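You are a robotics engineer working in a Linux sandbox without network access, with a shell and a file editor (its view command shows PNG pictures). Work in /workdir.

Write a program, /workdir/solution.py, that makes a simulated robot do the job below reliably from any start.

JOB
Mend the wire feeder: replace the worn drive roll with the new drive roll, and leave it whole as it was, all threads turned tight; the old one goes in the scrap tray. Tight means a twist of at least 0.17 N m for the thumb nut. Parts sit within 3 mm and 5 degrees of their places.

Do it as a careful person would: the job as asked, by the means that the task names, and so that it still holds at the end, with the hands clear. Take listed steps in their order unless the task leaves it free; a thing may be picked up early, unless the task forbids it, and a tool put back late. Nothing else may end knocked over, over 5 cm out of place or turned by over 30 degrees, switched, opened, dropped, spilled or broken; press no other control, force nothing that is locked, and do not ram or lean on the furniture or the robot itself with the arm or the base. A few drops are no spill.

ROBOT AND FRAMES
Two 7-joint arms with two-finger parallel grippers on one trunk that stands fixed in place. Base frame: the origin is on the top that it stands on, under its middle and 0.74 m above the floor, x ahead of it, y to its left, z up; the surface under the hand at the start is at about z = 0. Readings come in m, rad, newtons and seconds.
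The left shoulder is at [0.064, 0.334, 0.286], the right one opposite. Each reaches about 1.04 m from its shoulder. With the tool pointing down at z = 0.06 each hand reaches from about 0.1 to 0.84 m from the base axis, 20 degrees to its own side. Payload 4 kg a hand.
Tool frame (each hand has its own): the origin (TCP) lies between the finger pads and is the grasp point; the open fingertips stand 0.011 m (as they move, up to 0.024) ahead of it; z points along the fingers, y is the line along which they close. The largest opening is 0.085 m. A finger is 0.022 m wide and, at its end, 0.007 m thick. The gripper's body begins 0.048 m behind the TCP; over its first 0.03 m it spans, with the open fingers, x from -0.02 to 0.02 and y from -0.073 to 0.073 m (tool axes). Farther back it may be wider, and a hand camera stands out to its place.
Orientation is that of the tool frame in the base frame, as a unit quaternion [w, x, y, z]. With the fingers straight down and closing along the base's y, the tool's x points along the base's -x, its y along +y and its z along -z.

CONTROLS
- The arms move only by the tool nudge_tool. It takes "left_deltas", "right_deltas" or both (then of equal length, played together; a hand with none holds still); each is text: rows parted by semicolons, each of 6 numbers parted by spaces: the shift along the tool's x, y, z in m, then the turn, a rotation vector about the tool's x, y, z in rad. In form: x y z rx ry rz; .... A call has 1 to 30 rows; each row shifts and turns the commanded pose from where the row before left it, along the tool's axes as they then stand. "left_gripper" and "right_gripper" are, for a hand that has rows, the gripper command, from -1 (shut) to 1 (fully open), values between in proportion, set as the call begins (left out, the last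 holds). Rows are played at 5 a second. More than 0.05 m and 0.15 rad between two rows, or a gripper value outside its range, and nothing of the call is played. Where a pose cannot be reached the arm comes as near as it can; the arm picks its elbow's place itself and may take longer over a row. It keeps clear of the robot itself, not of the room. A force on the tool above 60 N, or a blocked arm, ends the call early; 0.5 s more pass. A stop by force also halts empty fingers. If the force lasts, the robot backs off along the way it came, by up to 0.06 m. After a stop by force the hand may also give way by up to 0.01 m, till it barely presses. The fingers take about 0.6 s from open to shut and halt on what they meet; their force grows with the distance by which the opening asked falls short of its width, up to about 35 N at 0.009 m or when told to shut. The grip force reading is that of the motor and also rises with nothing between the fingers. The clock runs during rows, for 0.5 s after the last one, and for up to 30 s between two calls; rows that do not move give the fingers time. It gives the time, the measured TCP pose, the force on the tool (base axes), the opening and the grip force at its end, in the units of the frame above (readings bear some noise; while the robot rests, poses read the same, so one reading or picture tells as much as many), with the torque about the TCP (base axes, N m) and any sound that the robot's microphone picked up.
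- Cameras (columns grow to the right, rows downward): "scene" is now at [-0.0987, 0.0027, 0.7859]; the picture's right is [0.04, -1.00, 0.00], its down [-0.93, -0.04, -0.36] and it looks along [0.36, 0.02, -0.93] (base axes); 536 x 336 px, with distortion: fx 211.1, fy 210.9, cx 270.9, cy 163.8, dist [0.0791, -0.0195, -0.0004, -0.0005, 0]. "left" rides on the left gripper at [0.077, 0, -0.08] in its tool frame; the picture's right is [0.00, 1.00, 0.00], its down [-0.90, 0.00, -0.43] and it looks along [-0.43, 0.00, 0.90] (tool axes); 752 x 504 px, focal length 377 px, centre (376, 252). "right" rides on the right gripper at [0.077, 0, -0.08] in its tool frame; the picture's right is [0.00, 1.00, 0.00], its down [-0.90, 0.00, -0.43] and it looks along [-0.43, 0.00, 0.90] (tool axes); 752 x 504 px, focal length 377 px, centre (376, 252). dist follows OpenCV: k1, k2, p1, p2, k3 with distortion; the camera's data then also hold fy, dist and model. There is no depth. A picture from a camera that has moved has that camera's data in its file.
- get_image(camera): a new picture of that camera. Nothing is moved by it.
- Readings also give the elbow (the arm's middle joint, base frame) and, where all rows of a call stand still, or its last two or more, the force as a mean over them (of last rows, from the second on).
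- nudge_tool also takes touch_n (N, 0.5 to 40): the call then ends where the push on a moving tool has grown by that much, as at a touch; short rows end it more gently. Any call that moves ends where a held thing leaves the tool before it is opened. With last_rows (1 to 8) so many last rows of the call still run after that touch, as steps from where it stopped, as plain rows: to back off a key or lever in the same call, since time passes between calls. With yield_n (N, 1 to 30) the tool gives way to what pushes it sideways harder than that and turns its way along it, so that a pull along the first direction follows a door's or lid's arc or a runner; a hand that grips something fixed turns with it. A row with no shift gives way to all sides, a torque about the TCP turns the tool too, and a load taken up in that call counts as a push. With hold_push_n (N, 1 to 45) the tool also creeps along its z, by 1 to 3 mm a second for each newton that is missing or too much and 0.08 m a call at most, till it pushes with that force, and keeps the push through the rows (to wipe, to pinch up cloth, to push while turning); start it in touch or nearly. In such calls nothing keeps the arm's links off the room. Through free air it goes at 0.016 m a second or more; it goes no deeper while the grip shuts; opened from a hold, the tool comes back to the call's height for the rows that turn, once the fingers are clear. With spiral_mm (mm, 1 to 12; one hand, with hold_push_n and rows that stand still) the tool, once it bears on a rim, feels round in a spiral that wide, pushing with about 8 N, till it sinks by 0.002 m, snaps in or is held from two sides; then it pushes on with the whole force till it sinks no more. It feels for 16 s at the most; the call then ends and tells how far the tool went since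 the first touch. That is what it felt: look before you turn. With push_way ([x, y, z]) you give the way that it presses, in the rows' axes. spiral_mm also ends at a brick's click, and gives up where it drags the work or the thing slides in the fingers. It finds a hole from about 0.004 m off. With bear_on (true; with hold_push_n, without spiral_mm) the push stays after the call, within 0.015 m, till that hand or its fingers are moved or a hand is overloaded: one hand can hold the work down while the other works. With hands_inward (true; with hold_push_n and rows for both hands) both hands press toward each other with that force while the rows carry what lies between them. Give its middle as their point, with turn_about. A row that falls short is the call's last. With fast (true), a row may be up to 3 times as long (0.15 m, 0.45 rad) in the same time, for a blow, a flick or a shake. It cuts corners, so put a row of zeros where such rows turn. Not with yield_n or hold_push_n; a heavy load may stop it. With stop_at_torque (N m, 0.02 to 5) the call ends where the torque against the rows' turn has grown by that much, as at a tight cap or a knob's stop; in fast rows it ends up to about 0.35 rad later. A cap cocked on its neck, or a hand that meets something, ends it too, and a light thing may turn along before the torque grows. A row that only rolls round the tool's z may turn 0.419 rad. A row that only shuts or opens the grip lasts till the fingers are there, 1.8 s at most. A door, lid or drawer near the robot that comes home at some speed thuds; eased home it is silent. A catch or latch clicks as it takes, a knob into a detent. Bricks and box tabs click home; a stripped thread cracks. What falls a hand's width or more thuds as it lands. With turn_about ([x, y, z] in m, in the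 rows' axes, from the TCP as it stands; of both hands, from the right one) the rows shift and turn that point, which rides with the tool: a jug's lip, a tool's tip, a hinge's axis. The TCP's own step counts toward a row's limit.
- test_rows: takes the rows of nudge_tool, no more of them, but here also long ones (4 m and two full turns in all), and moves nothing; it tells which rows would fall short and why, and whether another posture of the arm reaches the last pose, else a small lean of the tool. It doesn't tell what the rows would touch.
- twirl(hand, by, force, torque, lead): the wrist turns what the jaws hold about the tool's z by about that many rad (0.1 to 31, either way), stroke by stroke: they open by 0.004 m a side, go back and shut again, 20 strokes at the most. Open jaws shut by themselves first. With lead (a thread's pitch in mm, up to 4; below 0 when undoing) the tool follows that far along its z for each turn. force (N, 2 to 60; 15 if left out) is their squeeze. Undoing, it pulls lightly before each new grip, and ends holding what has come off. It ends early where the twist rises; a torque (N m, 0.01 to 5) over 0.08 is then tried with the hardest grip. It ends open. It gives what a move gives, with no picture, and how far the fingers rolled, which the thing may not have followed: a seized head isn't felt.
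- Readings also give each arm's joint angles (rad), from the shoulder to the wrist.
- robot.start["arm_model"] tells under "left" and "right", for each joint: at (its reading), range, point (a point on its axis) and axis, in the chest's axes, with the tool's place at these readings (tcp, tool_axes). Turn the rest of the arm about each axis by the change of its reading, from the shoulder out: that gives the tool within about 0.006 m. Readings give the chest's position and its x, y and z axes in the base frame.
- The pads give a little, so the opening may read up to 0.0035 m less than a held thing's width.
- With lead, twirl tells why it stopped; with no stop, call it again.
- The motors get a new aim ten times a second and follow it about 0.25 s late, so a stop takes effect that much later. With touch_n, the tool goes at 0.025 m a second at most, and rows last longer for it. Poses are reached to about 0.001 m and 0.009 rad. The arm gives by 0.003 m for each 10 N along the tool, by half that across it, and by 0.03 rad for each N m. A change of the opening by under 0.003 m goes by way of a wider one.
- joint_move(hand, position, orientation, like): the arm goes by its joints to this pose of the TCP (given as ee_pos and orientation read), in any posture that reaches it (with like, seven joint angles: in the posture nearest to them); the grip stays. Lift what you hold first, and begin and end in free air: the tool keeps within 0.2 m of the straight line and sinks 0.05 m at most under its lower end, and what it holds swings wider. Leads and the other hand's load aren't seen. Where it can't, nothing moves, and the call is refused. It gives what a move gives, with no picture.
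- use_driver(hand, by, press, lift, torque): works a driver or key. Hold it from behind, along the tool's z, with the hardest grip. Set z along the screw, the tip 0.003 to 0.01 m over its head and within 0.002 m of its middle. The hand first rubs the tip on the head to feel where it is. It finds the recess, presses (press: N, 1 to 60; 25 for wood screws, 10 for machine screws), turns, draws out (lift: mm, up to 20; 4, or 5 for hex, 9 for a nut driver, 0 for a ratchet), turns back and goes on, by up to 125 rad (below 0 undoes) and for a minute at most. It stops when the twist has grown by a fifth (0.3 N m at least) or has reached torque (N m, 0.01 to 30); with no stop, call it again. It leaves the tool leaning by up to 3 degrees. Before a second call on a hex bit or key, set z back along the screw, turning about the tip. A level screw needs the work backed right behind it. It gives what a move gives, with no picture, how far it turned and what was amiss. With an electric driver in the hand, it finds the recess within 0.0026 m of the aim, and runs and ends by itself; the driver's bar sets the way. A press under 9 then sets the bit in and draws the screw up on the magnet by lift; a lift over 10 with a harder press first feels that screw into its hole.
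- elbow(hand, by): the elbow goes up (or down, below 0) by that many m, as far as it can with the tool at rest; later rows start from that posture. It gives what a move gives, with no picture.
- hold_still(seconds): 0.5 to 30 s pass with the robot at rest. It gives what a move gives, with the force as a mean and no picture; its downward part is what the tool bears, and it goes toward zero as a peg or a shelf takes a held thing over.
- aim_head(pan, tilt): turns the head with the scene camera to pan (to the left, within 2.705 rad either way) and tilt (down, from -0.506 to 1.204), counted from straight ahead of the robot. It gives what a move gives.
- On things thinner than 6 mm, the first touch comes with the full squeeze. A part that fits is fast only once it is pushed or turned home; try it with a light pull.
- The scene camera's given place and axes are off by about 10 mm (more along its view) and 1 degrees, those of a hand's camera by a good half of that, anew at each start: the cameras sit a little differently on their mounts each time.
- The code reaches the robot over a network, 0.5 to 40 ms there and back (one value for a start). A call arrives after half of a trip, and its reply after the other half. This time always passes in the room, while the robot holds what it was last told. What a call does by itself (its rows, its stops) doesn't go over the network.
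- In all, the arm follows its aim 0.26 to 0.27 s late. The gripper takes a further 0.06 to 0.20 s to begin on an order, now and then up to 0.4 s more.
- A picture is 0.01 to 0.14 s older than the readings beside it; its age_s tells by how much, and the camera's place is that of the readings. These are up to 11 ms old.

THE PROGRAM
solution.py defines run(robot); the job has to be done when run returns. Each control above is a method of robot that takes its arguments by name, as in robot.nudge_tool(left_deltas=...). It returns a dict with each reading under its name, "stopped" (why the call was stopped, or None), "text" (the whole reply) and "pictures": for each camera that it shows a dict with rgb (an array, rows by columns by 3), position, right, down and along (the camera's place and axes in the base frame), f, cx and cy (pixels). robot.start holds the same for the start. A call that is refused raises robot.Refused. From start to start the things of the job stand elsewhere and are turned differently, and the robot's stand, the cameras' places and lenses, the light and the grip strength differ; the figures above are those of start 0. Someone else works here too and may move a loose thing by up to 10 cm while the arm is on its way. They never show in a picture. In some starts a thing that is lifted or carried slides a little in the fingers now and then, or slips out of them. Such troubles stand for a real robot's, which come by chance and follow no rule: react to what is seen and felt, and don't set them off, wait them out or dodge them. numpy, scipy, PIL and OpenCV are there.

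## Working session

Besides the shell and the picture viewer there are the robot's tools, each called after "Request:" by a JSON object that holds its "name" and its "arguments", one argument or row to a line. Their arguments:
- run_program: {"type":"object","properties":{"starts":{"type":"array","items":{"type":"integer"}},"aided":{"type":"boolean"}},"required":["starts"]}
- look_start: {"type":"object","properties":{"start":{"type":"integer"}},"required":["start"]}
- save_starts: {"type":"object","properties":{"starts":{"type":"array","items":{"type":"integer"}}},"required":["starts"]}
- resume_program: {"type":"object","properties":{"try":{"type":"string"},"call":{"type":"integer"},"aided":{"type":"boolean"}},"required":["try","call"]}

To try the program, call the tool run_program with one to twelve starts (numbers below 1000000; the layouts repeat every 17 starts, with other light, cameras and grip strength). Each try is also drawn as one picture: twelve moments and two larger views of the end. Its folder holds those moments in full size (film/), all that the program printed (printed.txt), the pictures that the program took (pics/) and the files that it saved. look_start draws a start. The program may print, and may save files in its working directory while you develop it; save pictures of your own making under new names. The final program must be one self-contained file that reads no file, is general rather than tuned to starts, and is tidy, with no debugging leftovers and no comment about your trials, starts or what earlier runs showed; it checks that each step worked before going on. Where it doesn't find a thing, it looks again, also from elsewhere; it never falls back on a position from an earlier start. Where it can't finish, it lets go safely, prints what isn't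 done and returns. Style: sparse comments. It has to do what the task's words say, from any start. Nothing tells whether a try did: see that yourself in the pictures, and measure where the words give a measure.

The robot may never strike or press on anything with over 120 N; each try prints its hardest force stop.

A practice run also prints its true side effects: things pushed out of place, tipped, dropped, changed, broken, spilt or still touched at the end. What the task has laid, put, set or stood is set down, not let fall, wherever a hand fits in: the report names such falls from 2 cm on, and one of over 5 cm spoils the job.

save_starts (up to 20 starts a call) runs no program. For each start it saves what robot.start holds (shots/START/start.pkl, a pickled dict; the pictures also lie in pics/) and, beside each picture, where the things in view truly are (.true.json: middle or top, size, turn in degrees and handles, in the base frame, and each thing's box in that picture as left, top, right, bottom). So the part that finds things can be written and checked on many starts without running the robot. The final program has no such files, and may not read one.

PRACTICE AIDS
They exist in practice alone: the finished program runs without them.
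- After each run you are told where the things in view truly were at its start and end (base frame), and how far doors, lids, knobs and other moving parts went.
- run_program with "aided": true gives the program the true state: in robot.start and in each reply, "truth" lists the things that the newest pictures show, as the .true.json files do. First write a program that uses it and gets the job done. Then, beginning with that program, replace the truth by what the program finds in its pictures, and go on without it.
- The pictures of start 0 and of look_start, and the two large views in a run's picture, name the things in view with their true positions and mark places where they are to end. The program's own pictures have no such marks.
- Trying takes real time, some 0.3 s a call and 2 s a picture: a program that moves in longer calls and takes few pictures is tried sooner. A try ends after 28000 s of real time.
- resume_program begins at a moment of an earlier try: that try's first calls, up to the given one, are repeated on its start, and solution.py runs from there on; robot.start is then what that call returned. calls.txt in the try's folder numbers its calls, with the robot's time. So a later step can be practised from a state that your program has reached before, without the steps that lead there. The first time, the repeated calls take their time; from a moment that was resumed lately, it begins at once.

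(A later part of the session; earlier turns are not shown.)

```bash
cd /workdir && cat src/d_arm.py src/e_bench.py
```

```text
# ---------------------------------------------------------------- arm

FULL_OPENING = 0.085
ROLL_STEP = 0.22


def pointing_down(yaw):
    return turn(Z * yaw) @ np.diag([1.0, -1.0, -1.0])


def between(start, end, step):
    """Evenly spaced poses on the straight way from one pose to another, without the first."""
    shift, twist = end[:3, 3] - start[:3, 3], turn_vector(start[:3, :3].T @ end[:3, :3])
    count = max(1, np.ceil(norm(shift) / step), np.ceil(norm(twist) / 0.12))
    return [frame(start[:3, 3] + shift * t, start[:3, :3] @ turn(twist * t))
            for t in np.arange(1, count + 1) / count]


def hand_points(opening):
    steps = np.repeat((3, 4, 14, 14, 10, 16), 2) * MM
    return np.vstack([HAND_BODY, *map(Solid.surface, finger_solids(opening), steps)])


class Arm:
    """One arm: its readings, its reach and its moves. `aim` tracks the commanded tool pose."""

    def __init__(self, robot, side):
        self.robot, self.side, self.reply = robot, side, robot.start
        model = robot.start["arm_model"][side]
        joints = np.add(model["point"], robot.start["chest position"])
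        self.shoulder = np.r_[joints[0, :2], joints[1, 2]]
        self.upper, self.fore = norm(joints[3] - joints[1]), norm(joints[5] - joints[3])
        self.roll_sense = np.sign(np.dot(model["axis"][6], self.pose[:3, 2]))
        self.aim = self.pose
        self.camera = inverse(self.pose) @ camera_pose(robot.start["pictures"][side])
        self.mount = np.eye(4)

    def reading(self, name):
        return np.array(self.reply[f"{self.side}_{name}"])

    @property
    def pose(self):
        axes = Rotation.from_quat(np.roll(self.reading("orientation"), -1)).as_matrix()
        return frame(self.reading("ee_pos"), axes)

    @property
    def opening(self):
        return float(self.reading("gripper_width"))

    def solids(self):
        joints = np.array([self.shoulder * (1, 1, 0), self.shoulder, self.reading("elbow"),
                           backed(self.pose, WRIST)[:3, 3], self.pose[:3, 3]]) / MM
        return [rod(start, end, 52) for start, end in zip(joints, joints[1:])]

    def posture(self, pose):
        """A pose as the wrist's bearing and radius, and the tool's height, lean and twist."""
        lean = swing(-Z, pose[:3, 2])
        x, y, _ = pose[:3, 3] - WRIST * pose[:3, 2] - self.shoulder
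        bearing = np.arctan2(y, x)
        twist = wrap(yaw_of(turn(-lean) @ pose[:3, :3]) - bearing)
        return np.array([bearing, np.hypot(x, y), pose[2, 3], *lean[:2], twist])

    def pose_in(self, posture):
        bearing, radius, height, *lean, twist = posture
        axes = turn((*lean, 0)) @ pointing_down(bearing + twist)
        x, y, _ = self.shoulder + radius * turn(Z * bearing)[:, 0] + WRIST * axes[:, 2]
        return frame((x, y, height), axes)

    def leaning(self, point, angle):
        """The turn that tips a hanging tool's fingers away from the shoulder."""
        return turn(unit(np.cross(point - self.shoulder, Z)) * angle)

    def bones(self, pose):
        """Elbow and wrist for a tool pose, with the elbow as high as it goes."""
        wrist = pose[:3, 3] - WRIST * pose[:3, 2]
        span, way = norm(wrist - self.shoulder), unit(wrist - self.shoulder)
        along = (self.upper ** 2 - self.fore ** 2 + span ** 2) / (2 * span)
        out = np.sqrt(max(self.upper ** 2 - along ** 2, 0))
        return self.shoulder + way * along + unit(Z - way[2] * way) * out, wrist

    def strain(self, pose):
        """How near the pose brings the arm to its limits; infinite beyond them."""
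        bearing, radius, _, *lean, twist = self.posture(pose)
        elbow, wrist = self.bones(pose)
        bend = np.arccos(np.clip(unit(wrist - elbow) @ pose[:3, 2], -1, 1))
        shares = np.abs([(norm(wrist - self.shoulder) - 0.487) / 0.227, twist / 2.5, bend / 1.95,
                         bearing / 2.5, norm(lean) / 1.02, 0.15 / max(radius, MM),
                         0.3 / max(bend, MM)])
        return (shares ** 4).sum() if shares.max() < 1 else np.inf

    def effort(self, pose):
        change = np.abs(self.posture(pose) - self.posture(self.aim))
        return self.strain(pose) + change @ (0.2, 0.5, 0.5, 0.3, 0.3, 0.12)

    def room(self, pose, points, solids):
        """Least distance of the arm, and of the given points of its hand, from the solids."""
        elbow, wrist = self.bones(pose)
        links = np.vstack([np.linspace(self.shoulder, elbow, 9)[3:], np.linspace(elbow, wrist, 9)])
        return min(clearance(apply(pose, points), solids, 0.03), clearance(links, solids, 0.09) - 0.06)

    def can_follow(self, poses):
        poses = poses[::-(len(poses) // 30 + 1)][::-1]
        try:
            return "every row is in reach" in self.robot.test_rows(**self.rows(poses))["text"]
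        except self.robot.Refused:
            return False

    def sweep(self, start, end):
        """Poses from one posture to another, two for each row, with a pause at the end."""
        coarse = [self.pose_in(posture) for posture in np.linspace(start, end, 9)]
        pace = max(max(apart(a, b) / 0.04, norm(turn_vector(a[:3, :3].T @ b[:3, :3])) / 0.14)
                   for a, b in zip(coarse, coarse[1:]))
        postures = np.linspace(start, end, 2 * int(np.ceil(8 * pace)) + 1)
        return [self.pose_in(posture) for posture in (*postures[1:], end, end)] if pace > 1e-3 else []

    def route(self, target, points, solids, hub):
        """The lowest clear way to the target, if need be by way of a hub point; or None."""
        ends = [(pose, self.room(pose, points, solids)) for pose in (self.aim, target)]
        start, end = self.posture(self.aim), self.posture(target)
        twist = -self.roll_sense * self.reading("joint angles")[6]
        start[5] = twist + wrap(start[5] - twist)

        def is_clear(pose):
            needed = min(0.022, *(room + 0.25 * max(apart(pose, at) - 0.03, 0) for at, room in ends))
            return self.room(pose, points, solids) > needed - 2 * MM

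        def above(posture, level):
            farthest = np.sqrt(0.714 ** 2 - (level + WRIST - self.shoulder[2]) ** 2)
            return np.r_[posture[0], min(posture[1], farthest), level, posture[3:]]

        levels = max(start[2], end[2]) + np.array([0, 0.02, 0.04, 0.07, 0.1, 0.14, 0.19, 0.25, 0.32])
        via = np.r_[self.posture(frame(hub, pointing_down(0)))[:5], (start[5] + end[5]) / 2]
        for stops, level in [((), 0), *product([(start, end), (start, via, end)], levels[levels < 0.46])]:
            corners = [start, *(above(stop, level) for stop in stops), end]
            poses = [pose for a, b in zip(corners, corners[1:]) for pose in self.sweep(a, b)]
            if all(map(is_clear, poses)):
                return poses[1::2] + [target]
        return None

    def rows(self, poses):
        steps = [inverse(a) @ b for a, b in zip([self.aim] + poses, poses)]
        rows = [" ".join(f"{x:.6f}" for x in (*step[:3, 3], *turn_vector(step[:3, :3])))
                for step in steps]
        return {f"{self.side}_deltas": "; ".join(rows)}

    def play(self, poses, opening=None, **options):
        """Run through the poses; False if the move ended early."""
        if opening is not None:
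            options[f"{self.side}_gripper"] = float(min(2 * opening / FULL_OPENING - 1, 1))
            poses = [self.aim] + poses
        for first in range(0, len(poses), 30):
            batch = poses[first:first + 30]
            self.reply = self.robot.nudge_tool(**self.rows(batch), **options)
            self.aim = batch[-1]
            stopped = self.reply["stopped"] or ""
            if stopped or any("out of reach" in key for key in self.reply):
                self.aim = self.pose
                if "left the tool" in stopped:
                    raise Slipped("a part slipped out of the fingers")
                return False
        return True

    def grip(self, opening):
        self.play([self.aim], opening)

    def go(self, poses, tolerance=np.inf, opening=None):
        """Move through free air, then make up for a miss larger than the tolerance."""
        target = poses[-1]
        for _ in range(3):
            if not self.play(poses + [target], opening) and apart(self.pose, target) > 5 * MM:
                raise Stuck("the arm did not get to its place")
            self.aim = self.pose
            if apart(self.aim, target) < tolerance:
                return
            poses, opening = between(self.aim, target, 0.02), None

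    def line(self, target, tolerance=np.inf):
        self.go(between(self.aim, target, 0.016), tolerance)

    def feel(self, target, force, step=2 * MM):
        """Creep straight toward the target; True if the hand met something on the way."""
        return not self.play(between(self.aim, target, step), touch_n=force)

    def raise_elbow(self):
        for _ in range(3):
            droop = self.bones(self.pose)[0] - self.reading("elbow")
            if norm(droop) < 0.09:
                return
            try:
                self.reply = self.robot.elbow(hand=self.side, by=float(max(droop[2], 0.02)))
            except self.robot.Refused:
                return
            self.aim = self.pose

    def twist_felt(self, count=4):
        """Mean torque about the vertical over several readings."""
        replies = [self.reply] + [self.robot.hold_still(seconds=0.5) for _ in range(count - 1)]
        return np.mean([reply[f"{self.side}_moment"][2] for reply in replies])

    def look(self):
        picture = self.robot.get_image(camera=self.side)["pictures"][self.side]
        return View(picture, self.mount, placed(finger_solids(self.opening), self.pose))


# ---------------------------------------------------------------- the bench

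class Part:
    """A loose part: its seat in the feeder's frame, and where it was last seen or left."""

    def __init__(self, name, shape, x, z):
        self.name, self.shape, self.seat = name, shape, frame((x * MM, 0, z * MM))
        self.pose, self.lost = None, True

    def put(self, pose):
        if self.shape.reversible and pose[2, 2] < 0:
            pose = pose @ frame(axes=turn(X * np.pi))
        if self.shape.is_round:
            pose = frame(pose[:3, 3], turn(swing(Z, unit(pose[:3, 2] + 1e-9 * X))))
        self.pose, self.lost = pose, False


class Bench:
    """What is known of the things on the bench, and where bare mat has been seen."""

    def __init__(self, arms):
        self.arms = arms
        self.feeder = self.tray = self.leaflet = self.wall = None
        self.nuts = [Part("first thumb nut", NUT, 55, 87.6), Part("second thumb nut", NUT, -55, 87.6)]
        self.bridge = Part("bridge", BRIDGE, 0, 71.5)
        self.collar = Part("collar", COLLAR, 0, 60)
        self.worn_roll = Part("worn roll", WORN_ROLL, 0, 48)
        self.new_roll = Part("new roll", NEW_ROLL, 0, 48)
        self.parts = [*self.nuts, self.bridge, self.collar, self.worn_roll, self.new_roll]
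        self.cells = grid(np.arange(-10, 90), np.arange(-90, 90), [0]).reshape(100, 180, 3) / 100
        self.bare = np.zeros(self.cells.shape[:2], bool)

    def note(self, view):
        ahead = apply(inverse(view.pose), self.cells)[..., 2] > 0.05
        self.bare |= ahead & (view.shows("mat", self.cells, 0) > 0.9)

    def seat(self, part):
        return self.feeder @ part.seat

    def solids(self, without=None, margin=0.0):
        """All things but the working arm's links; those placed only roughly grow by the margin."""
        working, idle = self.arms
        solids = [TABLE, *MAST, working.solids()[0], *idle.solids(), *placed(FEEDER, self.feeder),
                  *placed(WALL, self.wall, margin)]
        if self.tray is not None:
            solids += placed(TRAY, self.tray)
        if self.leaflet is not None:
            solids += placed(LEAFLET, self.leaflet, margin)
        for part in self.parts:
            if part is not without and not part.lost:
                solids += placed(part.shape.solids, part.pose)
        return solids

    def free_spots(self, part):
        """Points of the mat with room for the part and the fingers, and the room above each."""
        solids = self.solids(part, 20 * MM)[1:]
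        spots = self.cells[ndimage.distance_transform_edt(self.bare) / 100 > part.shape.radius + 0.02]
        low, high = (np.min([solid.distance(spots + Z * z) for solid in solids], axis=0)
                     for z in (0.01, 0.14))
        roomy = low > min(part.shape.radius + 0.045, 0.09)
        return spots[roomy], high[roomy]

    def pin_under(self, pose):
        """The pin that a part in this pose sits on, if any."""
        for pin in placed(PINS, self.feeder):
            if norm((pin.pose - pose)[:2, 3]) < 3.5 * MM and tilt_of(pose) < 0.2:
                return pin
        return None

    def in_tray(self, part):
        return (np.abs(apply(inverse(self.tray), part.pose[:3, 3])) < (0.055, 0.04, 0.016)).all()

    def clues(self, part, view):
        """Places where the picture shows the part's colour and no known thing accounts for it."""
        solids, shape = self.solids(part), part.shape
        explained = placed([solid for solid in solids if solid.colour == shape.colour],
                           np.eye(4), 2 * MM) + view.fingers
        if self.leaflet is not None:
            explained += placed(LEAFLET[:1], self.leaflet)
        points = []
        for blob in view.blobs(shape.colour, explained):
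            ray = view.rays(blob.mean(0))
            reach = np.percentile(depth(solids, view.eye, view.rays(blob[::3])).clip(0, 9), 25)
            point = view.eye + ray * (reach - 10 * MM)
            area = len(blob) / view.scale(point) ** 2
            if 40 * MM ** 2 < area < 8 * shape.radius ** 2 and point[2] < 0.12 and norm(point) < 1.0:
                points.append(point)
        return points
```

```bash
cd /workdir && cat src/f_eyes.py src/g_hands.py
```

```text
# ---------------------------------------------------------------- moving about and looking

SURE, LIKELY = 0.72, 0.55
NEAR = 0.17


def cheapest(options):
    """What follows the cost in each option of finite cost, the cheapest first."""
    return [option[1:] for option in sorted(options, key=lambda option: option[0])
            if np.isfinite(option[0])]


def nearest(points, point, limit):
    return min((p for p in points if norm(p - point) < limit), key=lambda p: norm(p - point),
               default=None)


def level_spread(shape, shift):
    return shift, shift, 0, 0, 0, 0 if shape.is_round else 12 * shift


def attitudes(shape):
    """Ways in which a part may lie, grouped by how far it is tipped."""
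    yaws = np.arange(0, 2 * np.pi, np.pi / 6) if shape.is_round else np.arange(0, np.pi, np.pi / 24)
    tips = (0, 0.7, np.pi / 2) + (np.pi,) * (not shape.reversible)
    return [[turn(Z * yaw) @ turn(X * tip) for yaw in yaws] for tip in tips]


class Finder:
    """Moves the working hand about the bench and finds things with the cameras."""

    def __init__(self, robot):
        self.robot = robot
        self.bench = Bench([Arm(robot, "left"), Arm(robot, "right")])
        self.scene_mount = np.eye(4)
        self.hints = []
        self.held = self.hold = None

    @property
    def arm(self):
        return self.bench.arms[0]

    def obstacles(self, without=None):
        return self.bench.solids(without or self.held, 12 * MM)

    def hand(self, opening=0.0):
        """Points on the hand and on what it holds, in the tool's frame."""
        points = hand_points(max(opening, self.arm.opening))
        return np.vstack([points, apply(self.hold, self.held.shape.points)]) if self.held else points

    def travel(self, target, onward=(), opening=None):
        """Go to the target if a clear way leads there and the arm can reach the onward poses."""
        arm = self.arm
        arm.raise_elbow()
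        route = arm.route(target, self.hand(opening or 0.0), self.obstacles(), self.bench.feeder[:3, 3])
        if route is None or not arm.can_follow(route + list(onward)):
            return False
        arm.go(route, opening=opening)
        return True

    def look(self):
        view = self.arm.look()
        self.bench.note(view)
        return view

    def look_at(self, point, distance, unlike=(), part=None):
        """A picture of a point, from another side than the given views; None if out of reach."""
        arm, solids, options = self.arm, self.obstacles(part), []
        used = [unit(view.eye - point) for view in unlike]
        for yaw, lean, side in product(np.arange(12) * np.pi / 6, (0, -0.3, 0.3, 0.6), (0, -0.4, 0.4)):
            axes = arm.leaning(point, lean) @ pointing_down(yaw)
            sight = unit(np.array([side, -0.2 if self.held else -0.05, 1]))
            pose = frame(point - axes @ apply(arm.camera, sight * distance), axes)
            way = unit(apply(pose, arm.camera[:3, 3]) - point)
            cost = arm.effort(pose) + 3 * abs(lean) + abs(side)
            if np.isfinite(cost):
                cost += 4 * (depth(solids, point + way * 15 * MM, way[None])[0] < distance)
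                cost += sum(6 * max(0.7 - norm(way - other), 0) for other in used)
            options.append((cost, pose))
        opening = None if self.held else FULL_OPENING
        points = self.hand(opening or 0.0)
        for pose, in cheapest(options):
            if arm.room(pose, points, solids) > 15 * MM and self.travel(pose, opening=opening):
                return self.look()
        return None

    def scene_views(self):
        """Pictures from the head: first as it stands, then turned to either side."""
        pan, tilt = self.robot.start["head pan, tilt"]
        for change in (0, 0.6, -0.6):
            self.robot.aim_head(pan=float(pan + change), tilt=float(min(tilt, 1.2)))
            yield View(self.robot.get_image(camera="scene")["pictures"]["scene"], self.scene_mount)

    def specks(self, view):
        return list(spot_specks(view, placed(self.bench.solids()[1:], np.eye(4), 8 * MM)))

    def confirm(self, part, view, least=SURE):
        """Check in a picture that the part lies where it is thought to, and refine that place."""
        pose, merit = fit_part(part.shape, [view], part.pose, level_spread(part.shape, 4 * MM),
                               self.bench.solids(part))
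        part.lost = merit < least
        if not part.lost:
            part.put(pose)
        return not part.lost

    def fit_lying(self, part, views, point, group, spread, count=2):
        """Fits of the part from the most promising of a group of attitudes."""
        others = self.bench.solids(part)
        starts = np.array([frame(point, axes) for axes in group])
        order = np.argsort(-overlap(part.shape, views, point, others)(starts))
        return [fit_part(part.shape, views, start, spread, others) for start in starts[order[:count]]]

    def examine(self, part, point):
        """Look closely at a clue; True if it is the part, whose pose is then known."""
        shape, views, sightings = part.shape, [], []
        for _ in range(4):
            view = self.look_at(point, NEAR + shape.radius, views, part)
            if view is None:
                return False
            views.append(view)
            clue = nearest(self.bench.clues(part, view), point, 0.06)
            if clue is None:
                if len(views) - len(sightings) > 1:
                    return False
                continue
            sightings.append((view, unit(clue - view.eye)))
            if len(sightings) == 1:
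                point = clue
                on_mat = view.on_level(view.project(clue), shape.foot)
                fits = self.fit_lying(part, [view], on_mat, attitudes(shape)[0],
                                      level_spread(shape, 5 * MM))
                least = 0.8 if clue[2] < 15 * MM else np.inf
            else:
                across = [np.eye(3) - np.outer(ray, ray) for _, ray in sightings]
                point = np.linalg.lstsq(sum(across), sum(
                    plane @ seen.eye for plane, (seen, _) in zip(across, sightings)), rcond=None)[0]
                spread = np.r_[[0.003 + 0.08 * shape.radius] * 3, [0.25] * 3]
                fits = [fit for group in attitudes(shape)
                        for fit in self.fit_lying(part, views, point, group, spread)]
                least = SURE if len(sightings) == 2 else LIKELY
            pose, merit = max(fits, key=lambda fit: fit[1])
            if merit > least:
                self.settle(part, pose)
                return True
        return False

    def settle(self, part, pose):
        """Take a fitted pose, made level and laid on its support where it nearly is."""
        part.put(pose)
        if tilt_of(part.pose) < (0.1 if part.shape.is_round else 0.05):
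            x, y, z = pose[:3, 3]
            levels = np.r_[part.shape.foot + np.array([0, TRAY_FLOOR]), part.seat[2, 3]]
            level = nearest(levels, z, 2.5 * MM)
            part.put(flat(x, y, yaw_of(part.pose), z if level is None else level))

    def lookouts(self, part):
        """Pictures in which to seek a part: round its last place, at hints, then all over."""
        if part.pose is not None:
            point, views = part.pose[:3, 3], []
            for distance in (0.26, 0.26, 0.3, 0.42):
                view = self.look_at(point, distance, views, part)
                views += [view] if view else []
                yield view
        while self.hints:
            yield self.look_at(self.hints.pop(0), 0.3)
        for scene in self.scene_views():
            for point in self.specks(scene)[:3]:
                yield self.look_at(point, 0.3)
        for point in self.bench.cells[10::20, ::25][self.bench.bare[10::20, ::25]]:
            yield self.look_at(point, 0.4)

    def find(self, part):
        part.lost, dismissed = True, []
        for view in filter(None, self.lookouts(part)):
            clues = self.bench.clues(part, view)
            for clue in clues[:3]:
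                if sum(norm(clue - other) < 0.02 for other in dismissed) < 2:
                    if self.examine(part, clue):
                        return
                    dismissed.append(clue)
        raise Stuck(f"the {part.name} was not found")

    def find_tray(self):
        def guesses():
            if self.bench.tray is not None:
                yield self.bench.tray
            for scene in self.scene_views():
                yield spot_tray(scene)[0]

        for guess in guesses():
            views = []
            while guess is not None and len(views) < 3:
                views.append(self.look_at(guess[:3, 3], 0.3, views))
                if views[-1] is None:
                    break
                pose, merit = spot_tray(views[-1])
                if merit > 0.85 and apart(pose, guess) < 0.04:
                    self.bench.tray = pose
                    return
                guess = pose if merit > 0.6 else guess
        raise Stuck("the scrap tray was not found")


# ---------------------------------------------------------------- picking and placing

APPROACH = 0.022
HOVER = 0.05


def deepest_bite(shape):
    """How far the fingertips may reach past the part's middle and still clear its support."""
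    return min(shape.foot - 1.4 * MM, 8.5 * MM)


def holds(part):
    """Ways to hold a part, as (cost, its pose in the tool's frame, its width between the pads)."""
    shape = part.shape
    if shape.is_round:
        sides = [(turn(Z * yaw), shape.width) for yaw in np.arange(36) * np.pi / 18]
        pitches = np.radians([0, 15, 25, 35, 45, 55, 70, 90, 110, 125])
    else:
        sides = [(turn(Z * yaw) @ turn(X * roll), 2 * shape.band if roll else shape.width)
                 for yaw in (0, np.pi) for roll in (0, np.pi / 2, -np.pi / 2)]
        pitches = np.radians([0, 15, 30])
    for (side, width), pitch in product(sides, np.unique([pitches, -pitches])):
        axes = side @ pointing_down(0) @ turn(Y * pitch)
        if (part.pose[:3, :3] @ axes)[2, 2] > -0.53:
            continue
        askew = np.arccos(np.clip(-axes[2, 2], -1, 1))
        bites = {deepest_bite(shape), min(deepest_bite(shape), 4.5 * MM), 1.5 * MM}
        for bite, aside in product(bites, (0, -5 * MM, 5 * MM)):
            cost = 6 * askew + 5 * (askew > 0.1 or aside != 0)
            cost += (deepest_bite(shape) - bite + abs(aside)) * 600
            yield cost, frame((aside, 0, finger_length(width) - bite), axes.T), width


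class Handler(Finder):
    """Picks parts up and sets them down. `hold` is the held part's pose in the tool's frame."""

    def hover_over(self, part):
        """Choose a grasp and go to just before it; returns the hold, the width and the opening."""
        arm, solids, options, hands = self.arm, self.obstacles(part), [], {}
        ranked = []
        for cost, hold, width in holds(part):
            cost += 0.5 * arm.effort(part.pose @ inverse(hold))
            ranked.append((cost, cost, hold, width))
        for cost, hold, width in cheapest(ranked):
            grasp = part.pose @ inverse(hold)
            for opening in (width, width + 14 * MM, width + 7 * MM):
                if opening not in hands:
                    hands[opening] = hand_points(opening)
                if arm.room(grasp, hands[opening], solids) < 0.6 * MM:
                    if opening == width:
                        break
                elif opening > width:
                    room = min(arm.room(backed(grasp, back), hands[opening], solids)
                               for back in (6 * MM, APPROACH, HOVER))
                    cramped = max(6 * MM - room, 0) * 700 + (width + 14 * MM - opening) * 400
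                    options.append((cost + cramped if room > MM else np.inf, hold, width, opening))
            if len(options) > 70:
                break
        for hold, width, opening in cheapest(options):
            grasp = part.pose @ inverse(hold)
            if self.travel(backed(grasp, HOVER), [grasp], opening):
                return hold, width, opening
        raise Stuck(f"the hand cannot get at the {part.name}")

    def grasp(self, part):
        """Close the fingers on a part, wherever it lies by now."""
        arm = self.arm
        for _ in range(6):
            least = SURE
            if part.lost:
                self.find(part)
                least = 0.8 * LIKELY
            hold, width, opening = self.hover_over(part)
            planned = part.pose
            if not self.confirm(part, self.look(), least) or apart(planned, part.pose) > 6 * MM:
                continue
            pin = self.bench.pin_under(part.pose)
            if pin:
                part.pose[:2, 3] = (part.pose[:2, 3] + pin.pose[:2, 3]) / 2
            grasp = part.pose @ inverse(hold)
            arm.line(backed(grasp, APPROACH), 0.7 * MM)
            if not arm.feel(grasp, 4, 4 * MM) or apart(arm.pose, grasp) < 2 * MM:
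                arm.grip(0)
                if -4.5 * MM < arm.opening - width < 2.5 * MM:
                    self.held, self.hold = part, inverse(arm.pose) @ part.pose
                    self.hold[1, 3] = 0
                    return
                arm.grip(opening)
            arm.line(backed(grasp, HOVER))
            part.lost = True
        raise Stuck(f"the {part.name} could not be gripped")

    def lift(self):
        """Raise the held part off its pin or its support; False if something holds it back."""
        arm, part = self.arm, self.held
        top = 0.1 if self.bench.pin_under(part.pose) else part.pose[2, 3] + 0.02
        target = raised(arm.aim, top + part.shape.foot - (arm.aim @ self.hold)[2, 3])
        for force in (5, 7, 7):
            if not arm.feel(target, force, 3 * MM):
                arm.aim = arm.pose
                self.check_grip()
                return True
            if part.shape is NUT:
                break
        return False

    def check_grip(self):
        if self.arm.opening < 5 * MM:
            raise Slipped(f"the {self.held.name} slipped out of the fingers")

    def check_hold(self):
        """See how the part sits in the fingers now; True if it is held deep and square."""
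        self.check_grip()
        part, tool, view = self.held, self.arm.pose, self.look()
        others = self.bench.solids(part)
        for spread, least in (((0.3, 0.3, 4, 0, 100, 0), SURE), ((4, 0.3, 6, 0, 350, 0), 0.4)):
            pose, merit = fit_part(part.shape, [view], tool @ self.hold, np.array(spread) * MM,
                                   others, tool[:3, :3])
            if merit > least:
                self.hold = inverse(tool) @ pose
                break
        bite = finger_length(part.shape.width) - self.hold[2, 3]
        return (merit > LIKELY and tilt_of(self.hold) > np.pi - 0.09 and abs(self.hold[0, 3]) < 2.5 * MM
                and bite > deepest_bite(part.shape) - 4 * MM)

    def forget_held(self):
        """After a slip: the part is somewhere under the hand."""
        if self.held:
            point = (self.arm.pose @ self.hold)[:3, 3]
            fall = depth(self.bench.solids(self.held), point, -Z[None])[0]
            self.held.pose, self.held.lost = frame(point - Z * np.clip(fall - 0.01, 0, point[2])), True
            self.held = None

    def release(self, clear=HOVER):
        """Open the fingers and draw them back from the part."""
        arm, part = self.arm, self.held
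        part.put(arm.pose @ self.hold)
        self.held = None
        arm.grip(arm.opening + 12 * MM)
        arm.line(backed(arm.aim, clear))

    def layings(self, spots):
        """Tool poses that lay the held part on one of the spots, as upright as can be, best first."""
        arm, shape, options = self.arm, self.held.shape, []
        fingers, body = hand_points(arm.opening), apply(self.hold, shape.points)
        for yaw, outward in product(np.arange(16) * np.pi / 8, (0, 0.15, 0.3, 0.45, 0.6, 0.8, -0.3)):
            axis = pointing_down(yaw) @ self.hold[:3, 2]
            righting = swing(-axis if shape.reversible and axis[2] < 0 else axis, Z)
            amounts = {min(norm(righting), most) for most in (0.6, 0.75, 0.96)}
            for amount, (cost, spot) in product(amounts, spots):
                axes = arm.leaning(spot, outward) @ turn(unit(righting) * amount) @ pointing_down(yaw)
                low_part, low_finger = (body @ axes[2]).min(), (fingers @ axes[2]).min()
                x, y, _ = spot - axes @ self.hold[:3, 3]
                pose = frame((x, y, spot[2] - min(low_part, low_finger)), axes)
                tilt, drop = tilt_of(pose @ self.hold), max(low_part - low_finger, 0)
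                tilt = min(tilt, np.pi - tilt) if shape.reversible else tilt
                if drop < 9 * MM:
                    options.append((cost + 0.5 * arm.effort(pose) + 8 * tilt + 300 * drop, pose))
        return cheapest(options)

    def set_down(self, spots, still_there=None):
        """Lay the held part on one of the (cost, point) spots, unless a last look says not to."""
        arm, solids, taken = self.arm, self.obstacles(), []
        points = np.vstack([self.hand(), hand_points(arm.opening + 14 * MM)])
        for pose, in self.layings(spots):
            if len(taken) > 3:
                break
            if any(apart(pose, other) < 0.02 for other in taken):
                continue
            hover = raised(pose, HOVER if still_there else APPROACH)
            if arm.room(raised(pose, 10 * MM), points, solids) > 9 * MM and self.travel(hover, [pose]):
                self.check_grip()
                if still_there and not still_there():
                    return False
                touched = arm.feel(raised(pose, -8 * MM), 3, 3 * MM)
                if touched and arm.pose[2, 3] < pose[2, 3] + 10 * MM:
                    self.release()
                    return True
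                arm.line(hover)
                taken.append(pose)
        raise Stuck(f"there is no place to lay the {self.held.name}")

    def park(self):
        """Lay the held part on free mat, near by and well within reach."""
        part, arm = self.held, self.arm
        spots, room = self.bench.free_spots(part)
        costs = (6 * norm(spots - arm.aim[:3, 3] * (1, 1, 0), axis=1)
                 + 30 * (0.13 - room).clip(0) + 20 * (0.17 - spots[:, 0]).clip(0)
                 + ((norm((spots - arm.shoulder)[:, :2], axis=1) - 0.48) / 0.16) ** 4)
        chosen = []
        for i in np.argsort(costs):
            if len(chosen) < 10 and all(norm(spots[i] - spot) > 0.045 for _, spot in chosen):
                chosen.append((costs[i], spots[i]))
        self.set_down(chosen)
        self.check_lying(part, 0.0)

    def check_lying(self, part, floor):
        """See where and how a part has come to lie."""
        upright = tilt_of(part.pose) < 0.9
        part.put(flat(*part.pose[:2, 3], yaw_of(part.pose), floor + part.shape.foot))
        if not (upright and self.confirm(part, self.look())):
            self.find(part)
```

```bash
cd /workdir && cat src/h_job.py src/z_debug.py
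```

```text
# ---------------------------------------------------------------- the job

STROKE = 2.1
PITCH = 1 * MM
THREAD = 6 * MM
TIGHT, WELL_TIGHT = 0.2, 0.3


class Mender(Handler):
    """Takes the feeder apart and puts it together again."""

    def survey(self):
        """Find the things from the head, choose the working hand and measure the feeder."""
        bench = self.bench
        for scene in self.scene_views():
            bench.feeder, merit = spot_feeder(scene)
            if merit > 0.7:
                break
        else:
            raise Stuck("the feeder was not found")
        self.lay_out(scene)
        bench.arms.sort(key=self.awkwardness)
        self.rest_idle_arm()
        rough = bench.feeder
        self.measure_feeder()
        shift = frame((bench.feeder - rough)[:3, 3])
        self.scene_mount[:] = inverse(scene.given) @ shift @ scene.given
        self.lay_out(scene)
        bench.note(scene)
        self.hints = self.specks(scene)[:5]

    def lay_out(self, scene):
        bench = self.bench
        bench.wall = spot_wall(scene, bench.feeder)
        bench.tray, bench.leaflet = (pose if merit > 0.65 else None for pose, merit in
                                     (spot_tray(scene), spot_leaflet(scene, bench.feeder)))
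        for part in bench.parts[:-1]:
            part.put(bench.seat(part))

    def awkwardness(self, arm):
        return max(abs(norm((nut.pose[:3, 3] - arm.shoulder)[:2]) - 0.46) for nut in self.bench.nuts)

    def rest_idle_arm(self):
        working, idle = self.bench.arms
        self.bench.arms.reverse()
        options = []
        for bearing, radius in product(np.arange(0.4, 2.3, 0.15), (0.26, 0.32)):
            bearing *= np.sign(idle.shoulder[1])
            twist = np.clip(idle.posture(idle.aim)[5], -2, 2)
            pose = idle.pose_in((bearing, radius, 0.36, 0, 0, twist))
            to_wall = -apply(inverse(self.bench.wall), pose[:3, 3])[1]
            options.append((abs(abs(bearing) - 1.7) + 20 * max(0.2 - to_wall, 0), pose))
        moved = any(self.travel(pose) for pose, in cheapest(options))
        self.bench.arms.reverse()
        if not moved:
            raise Stuck("the other arm cannot be moved out of the way")

    def measure_feeder(self):
        """Look at the feeder from several sides to place it and the hand's camera exactly."""
        bench, arm, views = self.bench, self.arm, []
        while len(views) < 3:
            views.append(self.look_at(apply(bench.feeder, Z * 0.05), 0.33, views))
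            if views[-1] is None:
                break
            pose, merit = spot_feeder(views[-1])
            if merit > 0.8:
                shift = frame((pose - bench.feeder)[:3, 3])
                bench.leaflet = None if bench.leaflet is None else shift @ bench.leaflet
                self.place_feeder(pose)
                break
        fitted = [(part.shape, part.seat) for part in (*bench.nuts, bench.bridge)]
        views = []
        for height in (0.16, 0.2):
            first = np.sign(arm.posture(arm.aim)[5])
            for twist, along in ((2.0, 0), (0.7, -0.05), (-0.7, 0.05), (-2.0, 0)):
                pose = self.hanging(apply(bench.feeder, (along, 0, height)), first * twist)
                if arm.room(pose, self.hand(), self.obstacles()) > 8 * MM and self.travel(pose):
                    views.append(self.look())
            if len(views) >= 3:
                mount, pose, agreement = calibrate(views, *rough_mount(views, bench.feeder), fitted)
                if agreement > 0.7:
                    arm.mount[:] = mount
                    self.place_feeder(pose)
                    return
        raise Stuck("the feeder could not be measured")

    def place_feeder(self, pose):
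        self.bench.feeder = pose
        for part in self.bench.parts[:-1]:
            part.put(self.bench.seat(part))

    def hanging(self, point, twist):
        """The tool pointing down at a point, with the wrist rolled by so much from its middle."""
        x, y, _ = point - self.arm.shoulder
        return frame(point, pointing_down(np.arctan2(y, x) + twist))

    def stroke_range(self, nut, point):
        """The widest run of wrist rolls over a nut in which the hand meets nothing."""
        twists = np.linspace(-STROKE, STROKE, 29)
        points, solids = HAND_BODY, self.obstacles(nut)
        runs, _ = ndimage.label([self.arm.room(self.hanging(point, twist), points, solids) > 8 * MM
                                 for twist in twists])
        if not runs.any():
            raise Stuck(f"there is no room to turn the {nut.name}")
        return twists[runs == 1 + np.bincount(runs)[1:].argmax()][[0, -1]]

    def rolling(self, point, twist):
        """Poses that roll the wrist to a twist while the tool goes to a point."""
        start, present = self.arm.aim[:3, 3], self.arm.posture(self.arm.aim)[5]
        count = max(np.ceil(abs(twist - present) / ROLL_STEP), np.ceil(norm(point - start) / (0.3 * MM)), 1)
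        return [self.hanging(start + (point - start) * t, present + (twist - present) * t)
                for t in np.arange(1, count + 1) / count]

    def regrip(self, point, twist):
        """Let go of the nut, roll the wrist back and take hold again; returns the idle load."""
        arm = self.arm
        level = frame((*arm.aim[:2, 3], point[2]), arm.aim[:3, :3])
        arm.play([level], NUT.width + 9 * MM)
        arm.go(self.rolling(point, twist) + [self.hanging(point, twist)], MM)
        idle = arm.reading("mean force")[2]
        arm.grip(0)
        if not -4.5 * MM < arm.opening - NUT.width < 2.5 * MM:
            raise Slipped("the thumb nut is not between the fingers")
        return idle

    def unscrew(self, nut):
        """Turn the gripped nut loose, stroke by stroke, until a light pull takes it off."""
        arm = self.arm
        point = np.r_[nut.pose[:2, 3], arm.pose[2, 3]]
        highest = point[2] + max(nut.seat[2, 3] + THREAD - nut.pose[2, 3], 0)
        first, last = self.stroke_range(nut, point)
        for _ in range(int(75 / (last - first + 0.1))):
            idle = self.regrip(point, first)
            risen = point + Z * PITCH * (last - first) / (2 * np.pi)
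            pulled = self.hanging(risen + Z * 2 * MM, last)
            arm.play(self.rolling(risen, last) + [pulled] * 5)
            point[2] = min(risen[2], highest)
            if arm.reading("mean force")[2] > idle - 2 and self.lift():
                self.hold = frame(self.hold[:3, 3] * Z, pointing_down(0))
                return
        self.release()
        raise Stuck(f"the {nut.name} does not come loose")

    def screw_on(self, nut):
        """Run the gripped nut down its stud and tighten it; True once it is tight."""
        arm = self.arm
        point = arm.aim[:3, 3].copy()
        lowest = nut.seat[2, 3] + finger_length(NUT.width) - deepest_bite(NUT)
        last, first = self.stroke_range(nut, point)
        for _ in range(int(65 / (first - last + 0.1))):
            lead = PITCH * (arm.posture(arm.aim)[5] - last) / (2 * np.pi)
            met = not arm.play(self.rolling(point - Z * lead, last), stop_at_torque=0.12)
            point = np.r_[self.bench.seat(nut)[:2, 3], lowest]
            if met or arm.reading("moment")[2] > 0.1:
                self.regrip(point, min(max(arm.posture(arm.aim)[5], last + 1.2), first))
                if self.tighten():
                    return True
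            self.regrip(point, first)
        return False

    def tighten(self):
        arm, strongest = self.arm, 0
        for count in range(12):
            arm.play([arm.aim @ frame(axes=turn(Z * (0.1 if strongest < TIGHT else 0.05)))])
            torque = arm.twist_felt()
            if torque > WELL_TIGHT or (count > 3 and torque < 0.07):
                break
            strongest = max(strongest, torque)
        return torque > TIGHT

    def take(self, part):
        """Grip a part and raise it; True if it is then held square."""
        self.grasp(part)
        if part.shape is NUT and self.bench.pin_under(part.pose):
            self.unscrew(part)
        elif not self.lift():
            self.lay_back()
            raise Slipped(f"the {part.name} is jammed")
        return self.check_hold()

    def lay_back(self):
        """Lower the held part onto whatever is under it, and let go."""
        part = self.held
        self.arm.feel(raised(self.arm.aim, -self.arm.aim[2, 3]), 4, 4 * MM)
        self.release(HOVER)
        part.lost = True

    def persist(self, part, action):
        """Repeat an action on a part until it has worked, picking the part up after a slip."""
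        for _ in range(10):
            try:
                if action(part):
                    return
            except Slipped as reason:
                print(f"Trying again: {reason}.")
                self.forget_held()
        raise Stuck(f"the {part.name} did not get to its place")

    def set_aside(self, part):
        if part.lost:
            self.find(part)
        if part.pose[2, 3] > 0.025 or apart(part.pose, self.bench.feeder) < 0.08:
            self.take(part)
            self.park()
        return part.pose[2, 3] < 0.025

    def scrap(self, part):
        self.find_tray()
        if not self.take(part):
            self.park()
            return False
        for _ in range(3):
            places = product((0, -0.025, 0.025), (0, -0.012, 0.012))
            spots = [(20 * np.hypot(x, y), apply(self.bench.tray, (x, y, TRAY_FLOOR))) for x, y in places]
            if self.set_down(spots, self.tray_stayed):
                self.check_lying(part, TRAY_FLOOR)
                return self.bench.in_tray(part)
            self.find_tray()
        self.park()
        return False

    def tray_stayed(self):
        view, tray = self.look(), self.bench.tray
        inner = apply(tray, np.vstack([outline(60, 45, 4), outline(64, 49, 22)]))
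        hiding = placed(self.held.shape.solids, self.arm.pose @ self.hold, 2 * MM)
        inner = inner[view.sees(inner, hiding + self.bench.arms[1].solids())]
        return len(inner) < 8 or view.shows("orange", inner).mean() > 0.75

    def insert(self, part):
        """Lower the held part over its pin; True if it went all the way down."""
        arm, shape, seat = self.arm, part.shape, self.bench.seat(part)
        if shape is NUT:
            seat = raised(seat, THREAD)
            start = self.stroke_range(part, seat[:3, 3] + Z * self.hold[2, 3])[1]
            yaws = [yaw_of(self.hanging(seat[:3, 3], start - back)) for back in (0, 0.5)]
        else:
            yaws = yaw_of(seat) + np.array([0, np.pi]) + np.pi / 2 * shape.is_round
        rise = (0.076 if shape.is_round and shape is not NUT else 0.086) + shape.foot - seat[2, 3]

        def tool_at(yaw):
            axes = pointing_down(yaw)
            if not shape.is_round:
                axes = turn(swing(axes @ self.hold[:3, 2], Z)) @ axes
            return frame(seat[:3, 3] - axes @ self.hold[:3, 3], axes)

        for yaw, in cheapest([(arm.effort(tool_at(yaw)), yaw) for yaw in yaws]):
            if self.travel(raised(tool_at(yaw), rise + 0.02), [tool_at(yaw)]):
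                break
        else:
            raise Stuck(f"the hand cannot bring the {part.name} to its place")
        slack = 1.4 * MM if shape is NUT else 2.5 * MM
        for _ in range(2):
            if not self.check_hold():
                return False
            home = tool_at(yaw)
            arm.line(raised(home, rise + 4 * MM), 0.5 * MM)
            arm.feel(raised(home, -4 * MM), 5)
            if arm.pose[2, 3] > home[2, 3] + max(slack, rise - 3 * MM):
                arm.play([arm.aim] * 3, hold_push_n=8, spiral_mm=4)
                arm.aim = arm.pose
                arm.feel(raised(arm.aim, home[2, 3] - 4 * MM - arm.aim[2, 3]), 5)
            if arm.pose[2, 3] < home[2, 3] + slack:
                return True
            arm.feel(raised(arm.aim, home[2, 3] + rise + 0.02 - arm.aim[2, 3]), 12, 3 * MM)
            arm.aim = arm.pose
        return False

    def is_seated(self, part, view):
        seat = self.bench.seat(part)
        pose, merit = fit_part(part.shape, [view], seat, (0.2 * MM, 0.2 * MM, 3 * MM, 0, 0, 0),
                               self.bench.solids(part))
        part.pose, part.lost = seat, merit < LIKELY or apart(pose, seat) > 2.5 * MM
        if part.lost:
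            self.find(part)
        return apart(part.pose, seat) < 2.5 * MM and tilt_of(part.pose) < 0.05

    def fit(self, part):
        arm = self.arm
        if not (self.take(part) and self.insert(part)):
            self.park()
            return False
        fast = True
        if part.shape is NUT:
            arm.play([raised(arm.aim, -1.2 * MM)])
            fast = self.screw_on(part)
        self.release(HOVER + 0.01)
        return self.is_seated(part, self.look()) and fast

    def leave(self):
        """Put down what is held and take the hand away."""
        if self.held:
            try:
                self.lay_back()
            except Slipped:
                self.held = None
        if self.bench.wall is not None:
            self.look_at(apply(self.bench.feeder, Z * 0.05), 0.3)

    def steps(self):
        bench, task = self.bench, partial(partial, self.persist)
        stack = [*bench.nuts, bench.bridge, bench.collar]
        return [("find the feeder", self.survey),
                ("find the new roll", partial(self.find, bench.new_roll)),
                *((f"take off the {part.name}", task(part, self.set_aside)) for part in stack),
                ("lay the worn roll in the scrap tray", task(bench.worn_roll, self.scrap)),
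                *((f"fit the {part.name}", task(part, self.fit))
                  for part in (bench.new_roll, *stack[::-1]))]


def run(robot):
    mender = Mender(robot)
    steps = mender.steps()
    try:
        while steps:
            steps[0][1]()
            steps.pop(0)
        print("The feeder is mended.")
    except (Stuck, robot.Refused) as reason:
        print(f"Stopped: {reason}. Not done: {'; '.join(name for name, _ in steps)}.")
    try:
        mender.leave()
    except (Stuck, robot.Refused) as reason:
        print(f"The hand could not be taken away: {reason}.")


# debug hooks
import pickle, os, time
np.set_printoptions(suppress=True, precision=2, linewidth=250)
LOG = open('calls.log', 'w'); STATE = dict(n=0, t=0.0, pic=0, depth=0)
def brief(x):
    if isinstance(x, Part): return x.name
    if isinstance(x, Shape): return x.colour + '%.0f' % (x.width * 1e3)
    if isinstance(x, View): return 'v%d' % x.id
    if isinstance(x, np.ndarray) and x.shape == (4, 4): return '<%.1f %.1f %.1f y%.1f t%.1f>' % (*x[:3, 3] * 1e3, np.degrees(yaw_of(x)), np.degrees(tilt_of(x)))
    if isinstance(x, np.ndarray) and x.shape == (3,): return '(%.0f %.0f %.0f)' % tuple(x * 1e3)
    if isinstance(x, (float, np.floating)): return '%.3g' % x
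    if isinstance(x, (tuple, list)): return '[' + ' '.join(map(brief, x)) + ']' if len(x) < 5 else '..'
    return str(x) if x is None or isinstance(x, (bool, np.bool_, int, np.ndarray)) and np.size(x) < 4 else ''
def traced(f, enter=False):
    def g(*a, **k):
        head = '  ' * STATE['depth'] + f.__name__ + ' ' + ' '.join(filter(None, map(brief, a)))
        if enter: print('%d %.0f %s' % (STATE['n'], STATE['t'], head), flush=True); STATE['depth'] += 1
        try: r = f(*a, **k)
        except Stuck as e: print('%d %.0f %s !! %r' % (STATE['n'], STATE['t'], head, e)); raise
        finally: STATE['depth'] -= enter
        if r is not None or not enter: print('%d %.0f %s -> %s' % (STATE['n'], STATE['t'], head, brief(r)), brief(a[0].hold) if f.__name__ == 'check_hold' else '', flush=True)
        return r
    return g
for _n in 'find examine take park insert screw_on unscrew find_tray'.split(): setattr(Mender, _n, traced(getattr(Mender, _n), True))
for _n in 'look_at hover_over check_hold tighten is_seated tray_stayed'.split(): setattr(Mender, _n, traced(getattr(Mender, _n)))
Bench.clues = traced(Bench.clues); Arm.twist_felt = traced(Arm.twist_felt)
fit_part, calibrate, spot_feeder, spot_tray, spot_leaflet = map(traced, (fit_part, calibrate, spot_feeder, spot_tray, spot_leaflet))
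_vi = View.__init__
def _view(self, picture, *a):
    _vi(self, picture, *a); self.id = STATE['n']
View.__init__ = _view
class Spy:
    def __init__(s, r): s.r = r; s.start = r.start; s.Refused = r.Refused
    def __reduce__(s): return (dict, ())
    def __getattr__(s, name):
        def call(**k):
            STATE['n'] += 1; t0 = time.time()
            r = getattr(s.r, name)(**k); STATE['t'] = r.get('clock', STATE['t'])
            h = 'right' if 'right_deltas' in k or k.get('hand') == 'right' else 'left'
            o = ' '.join('%s=%s' % (a.replace(h + '_', ''), b.count(';') + 1 if 'deltas' in a else brief(b) or b) for a, b in k.items())
            if h + '_ee_pos' in r:
                o += ' p%s F%s M%s w%.1f q%s e%s %s' % (np.array(r[h + '_ee_pos']) * 1e3, r.get(h + '_mean force', r[h + '_wrist_force']), r[h + '_moment'][2], r[h + '_gripper_width'] * 1e3, np.round(r[h + '_joint angles'], 1), np.round(r[h + '_elbow'], 2), (r['stopped'] or '')[:75])
                o += ''.join(' | %s: %s' % (a, b) for a, b in r.items() if a == 'heard' or 'reach' in a)
            elif name == 'test_rows' and 'every row' not in r['text']: o += ' ' + r['text'][:300]
            print(STATE['n'], '%.1f' % STATE['t'], name[:5], ' '.join(o.split()), file=LOG, flush=True)
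            return r
        return call
_persist = Mender.persist
def persist(self, part, action):
    print('==', STATE['n'], action.__name__, part.name, 'cpu %.0f' % time.process_time(), flush=True)
    if 'Mock' not in globals():
        b = self.bench
        pickle.dump(dict(n=STATE['n'], feeder=b.feeder, tray=b.tray, leaflet=b.leaflet, wall=b.wall, bare=b.bare, parts=[(p.pose, p.lost) for p in b.parts], scene_mount=self.scene_mount,
                         arms=[{k: v for k, v in vars(a).items() if k != 'robot'} for a in b.arms], head=self.robot.start['head pan, tilt']), open('state_%04d.pkl' % STATE['n'], 'wb'))
    return _persist(self, part, action)
Mender.persist = persist
_run = run
def run(robot):
    t0 = time.time(); _run(Spy(robot)); print('real %.0f cpu %.0f sim %.0f' % (time.time() - t0, time.process_time(), STATE['t']))
```

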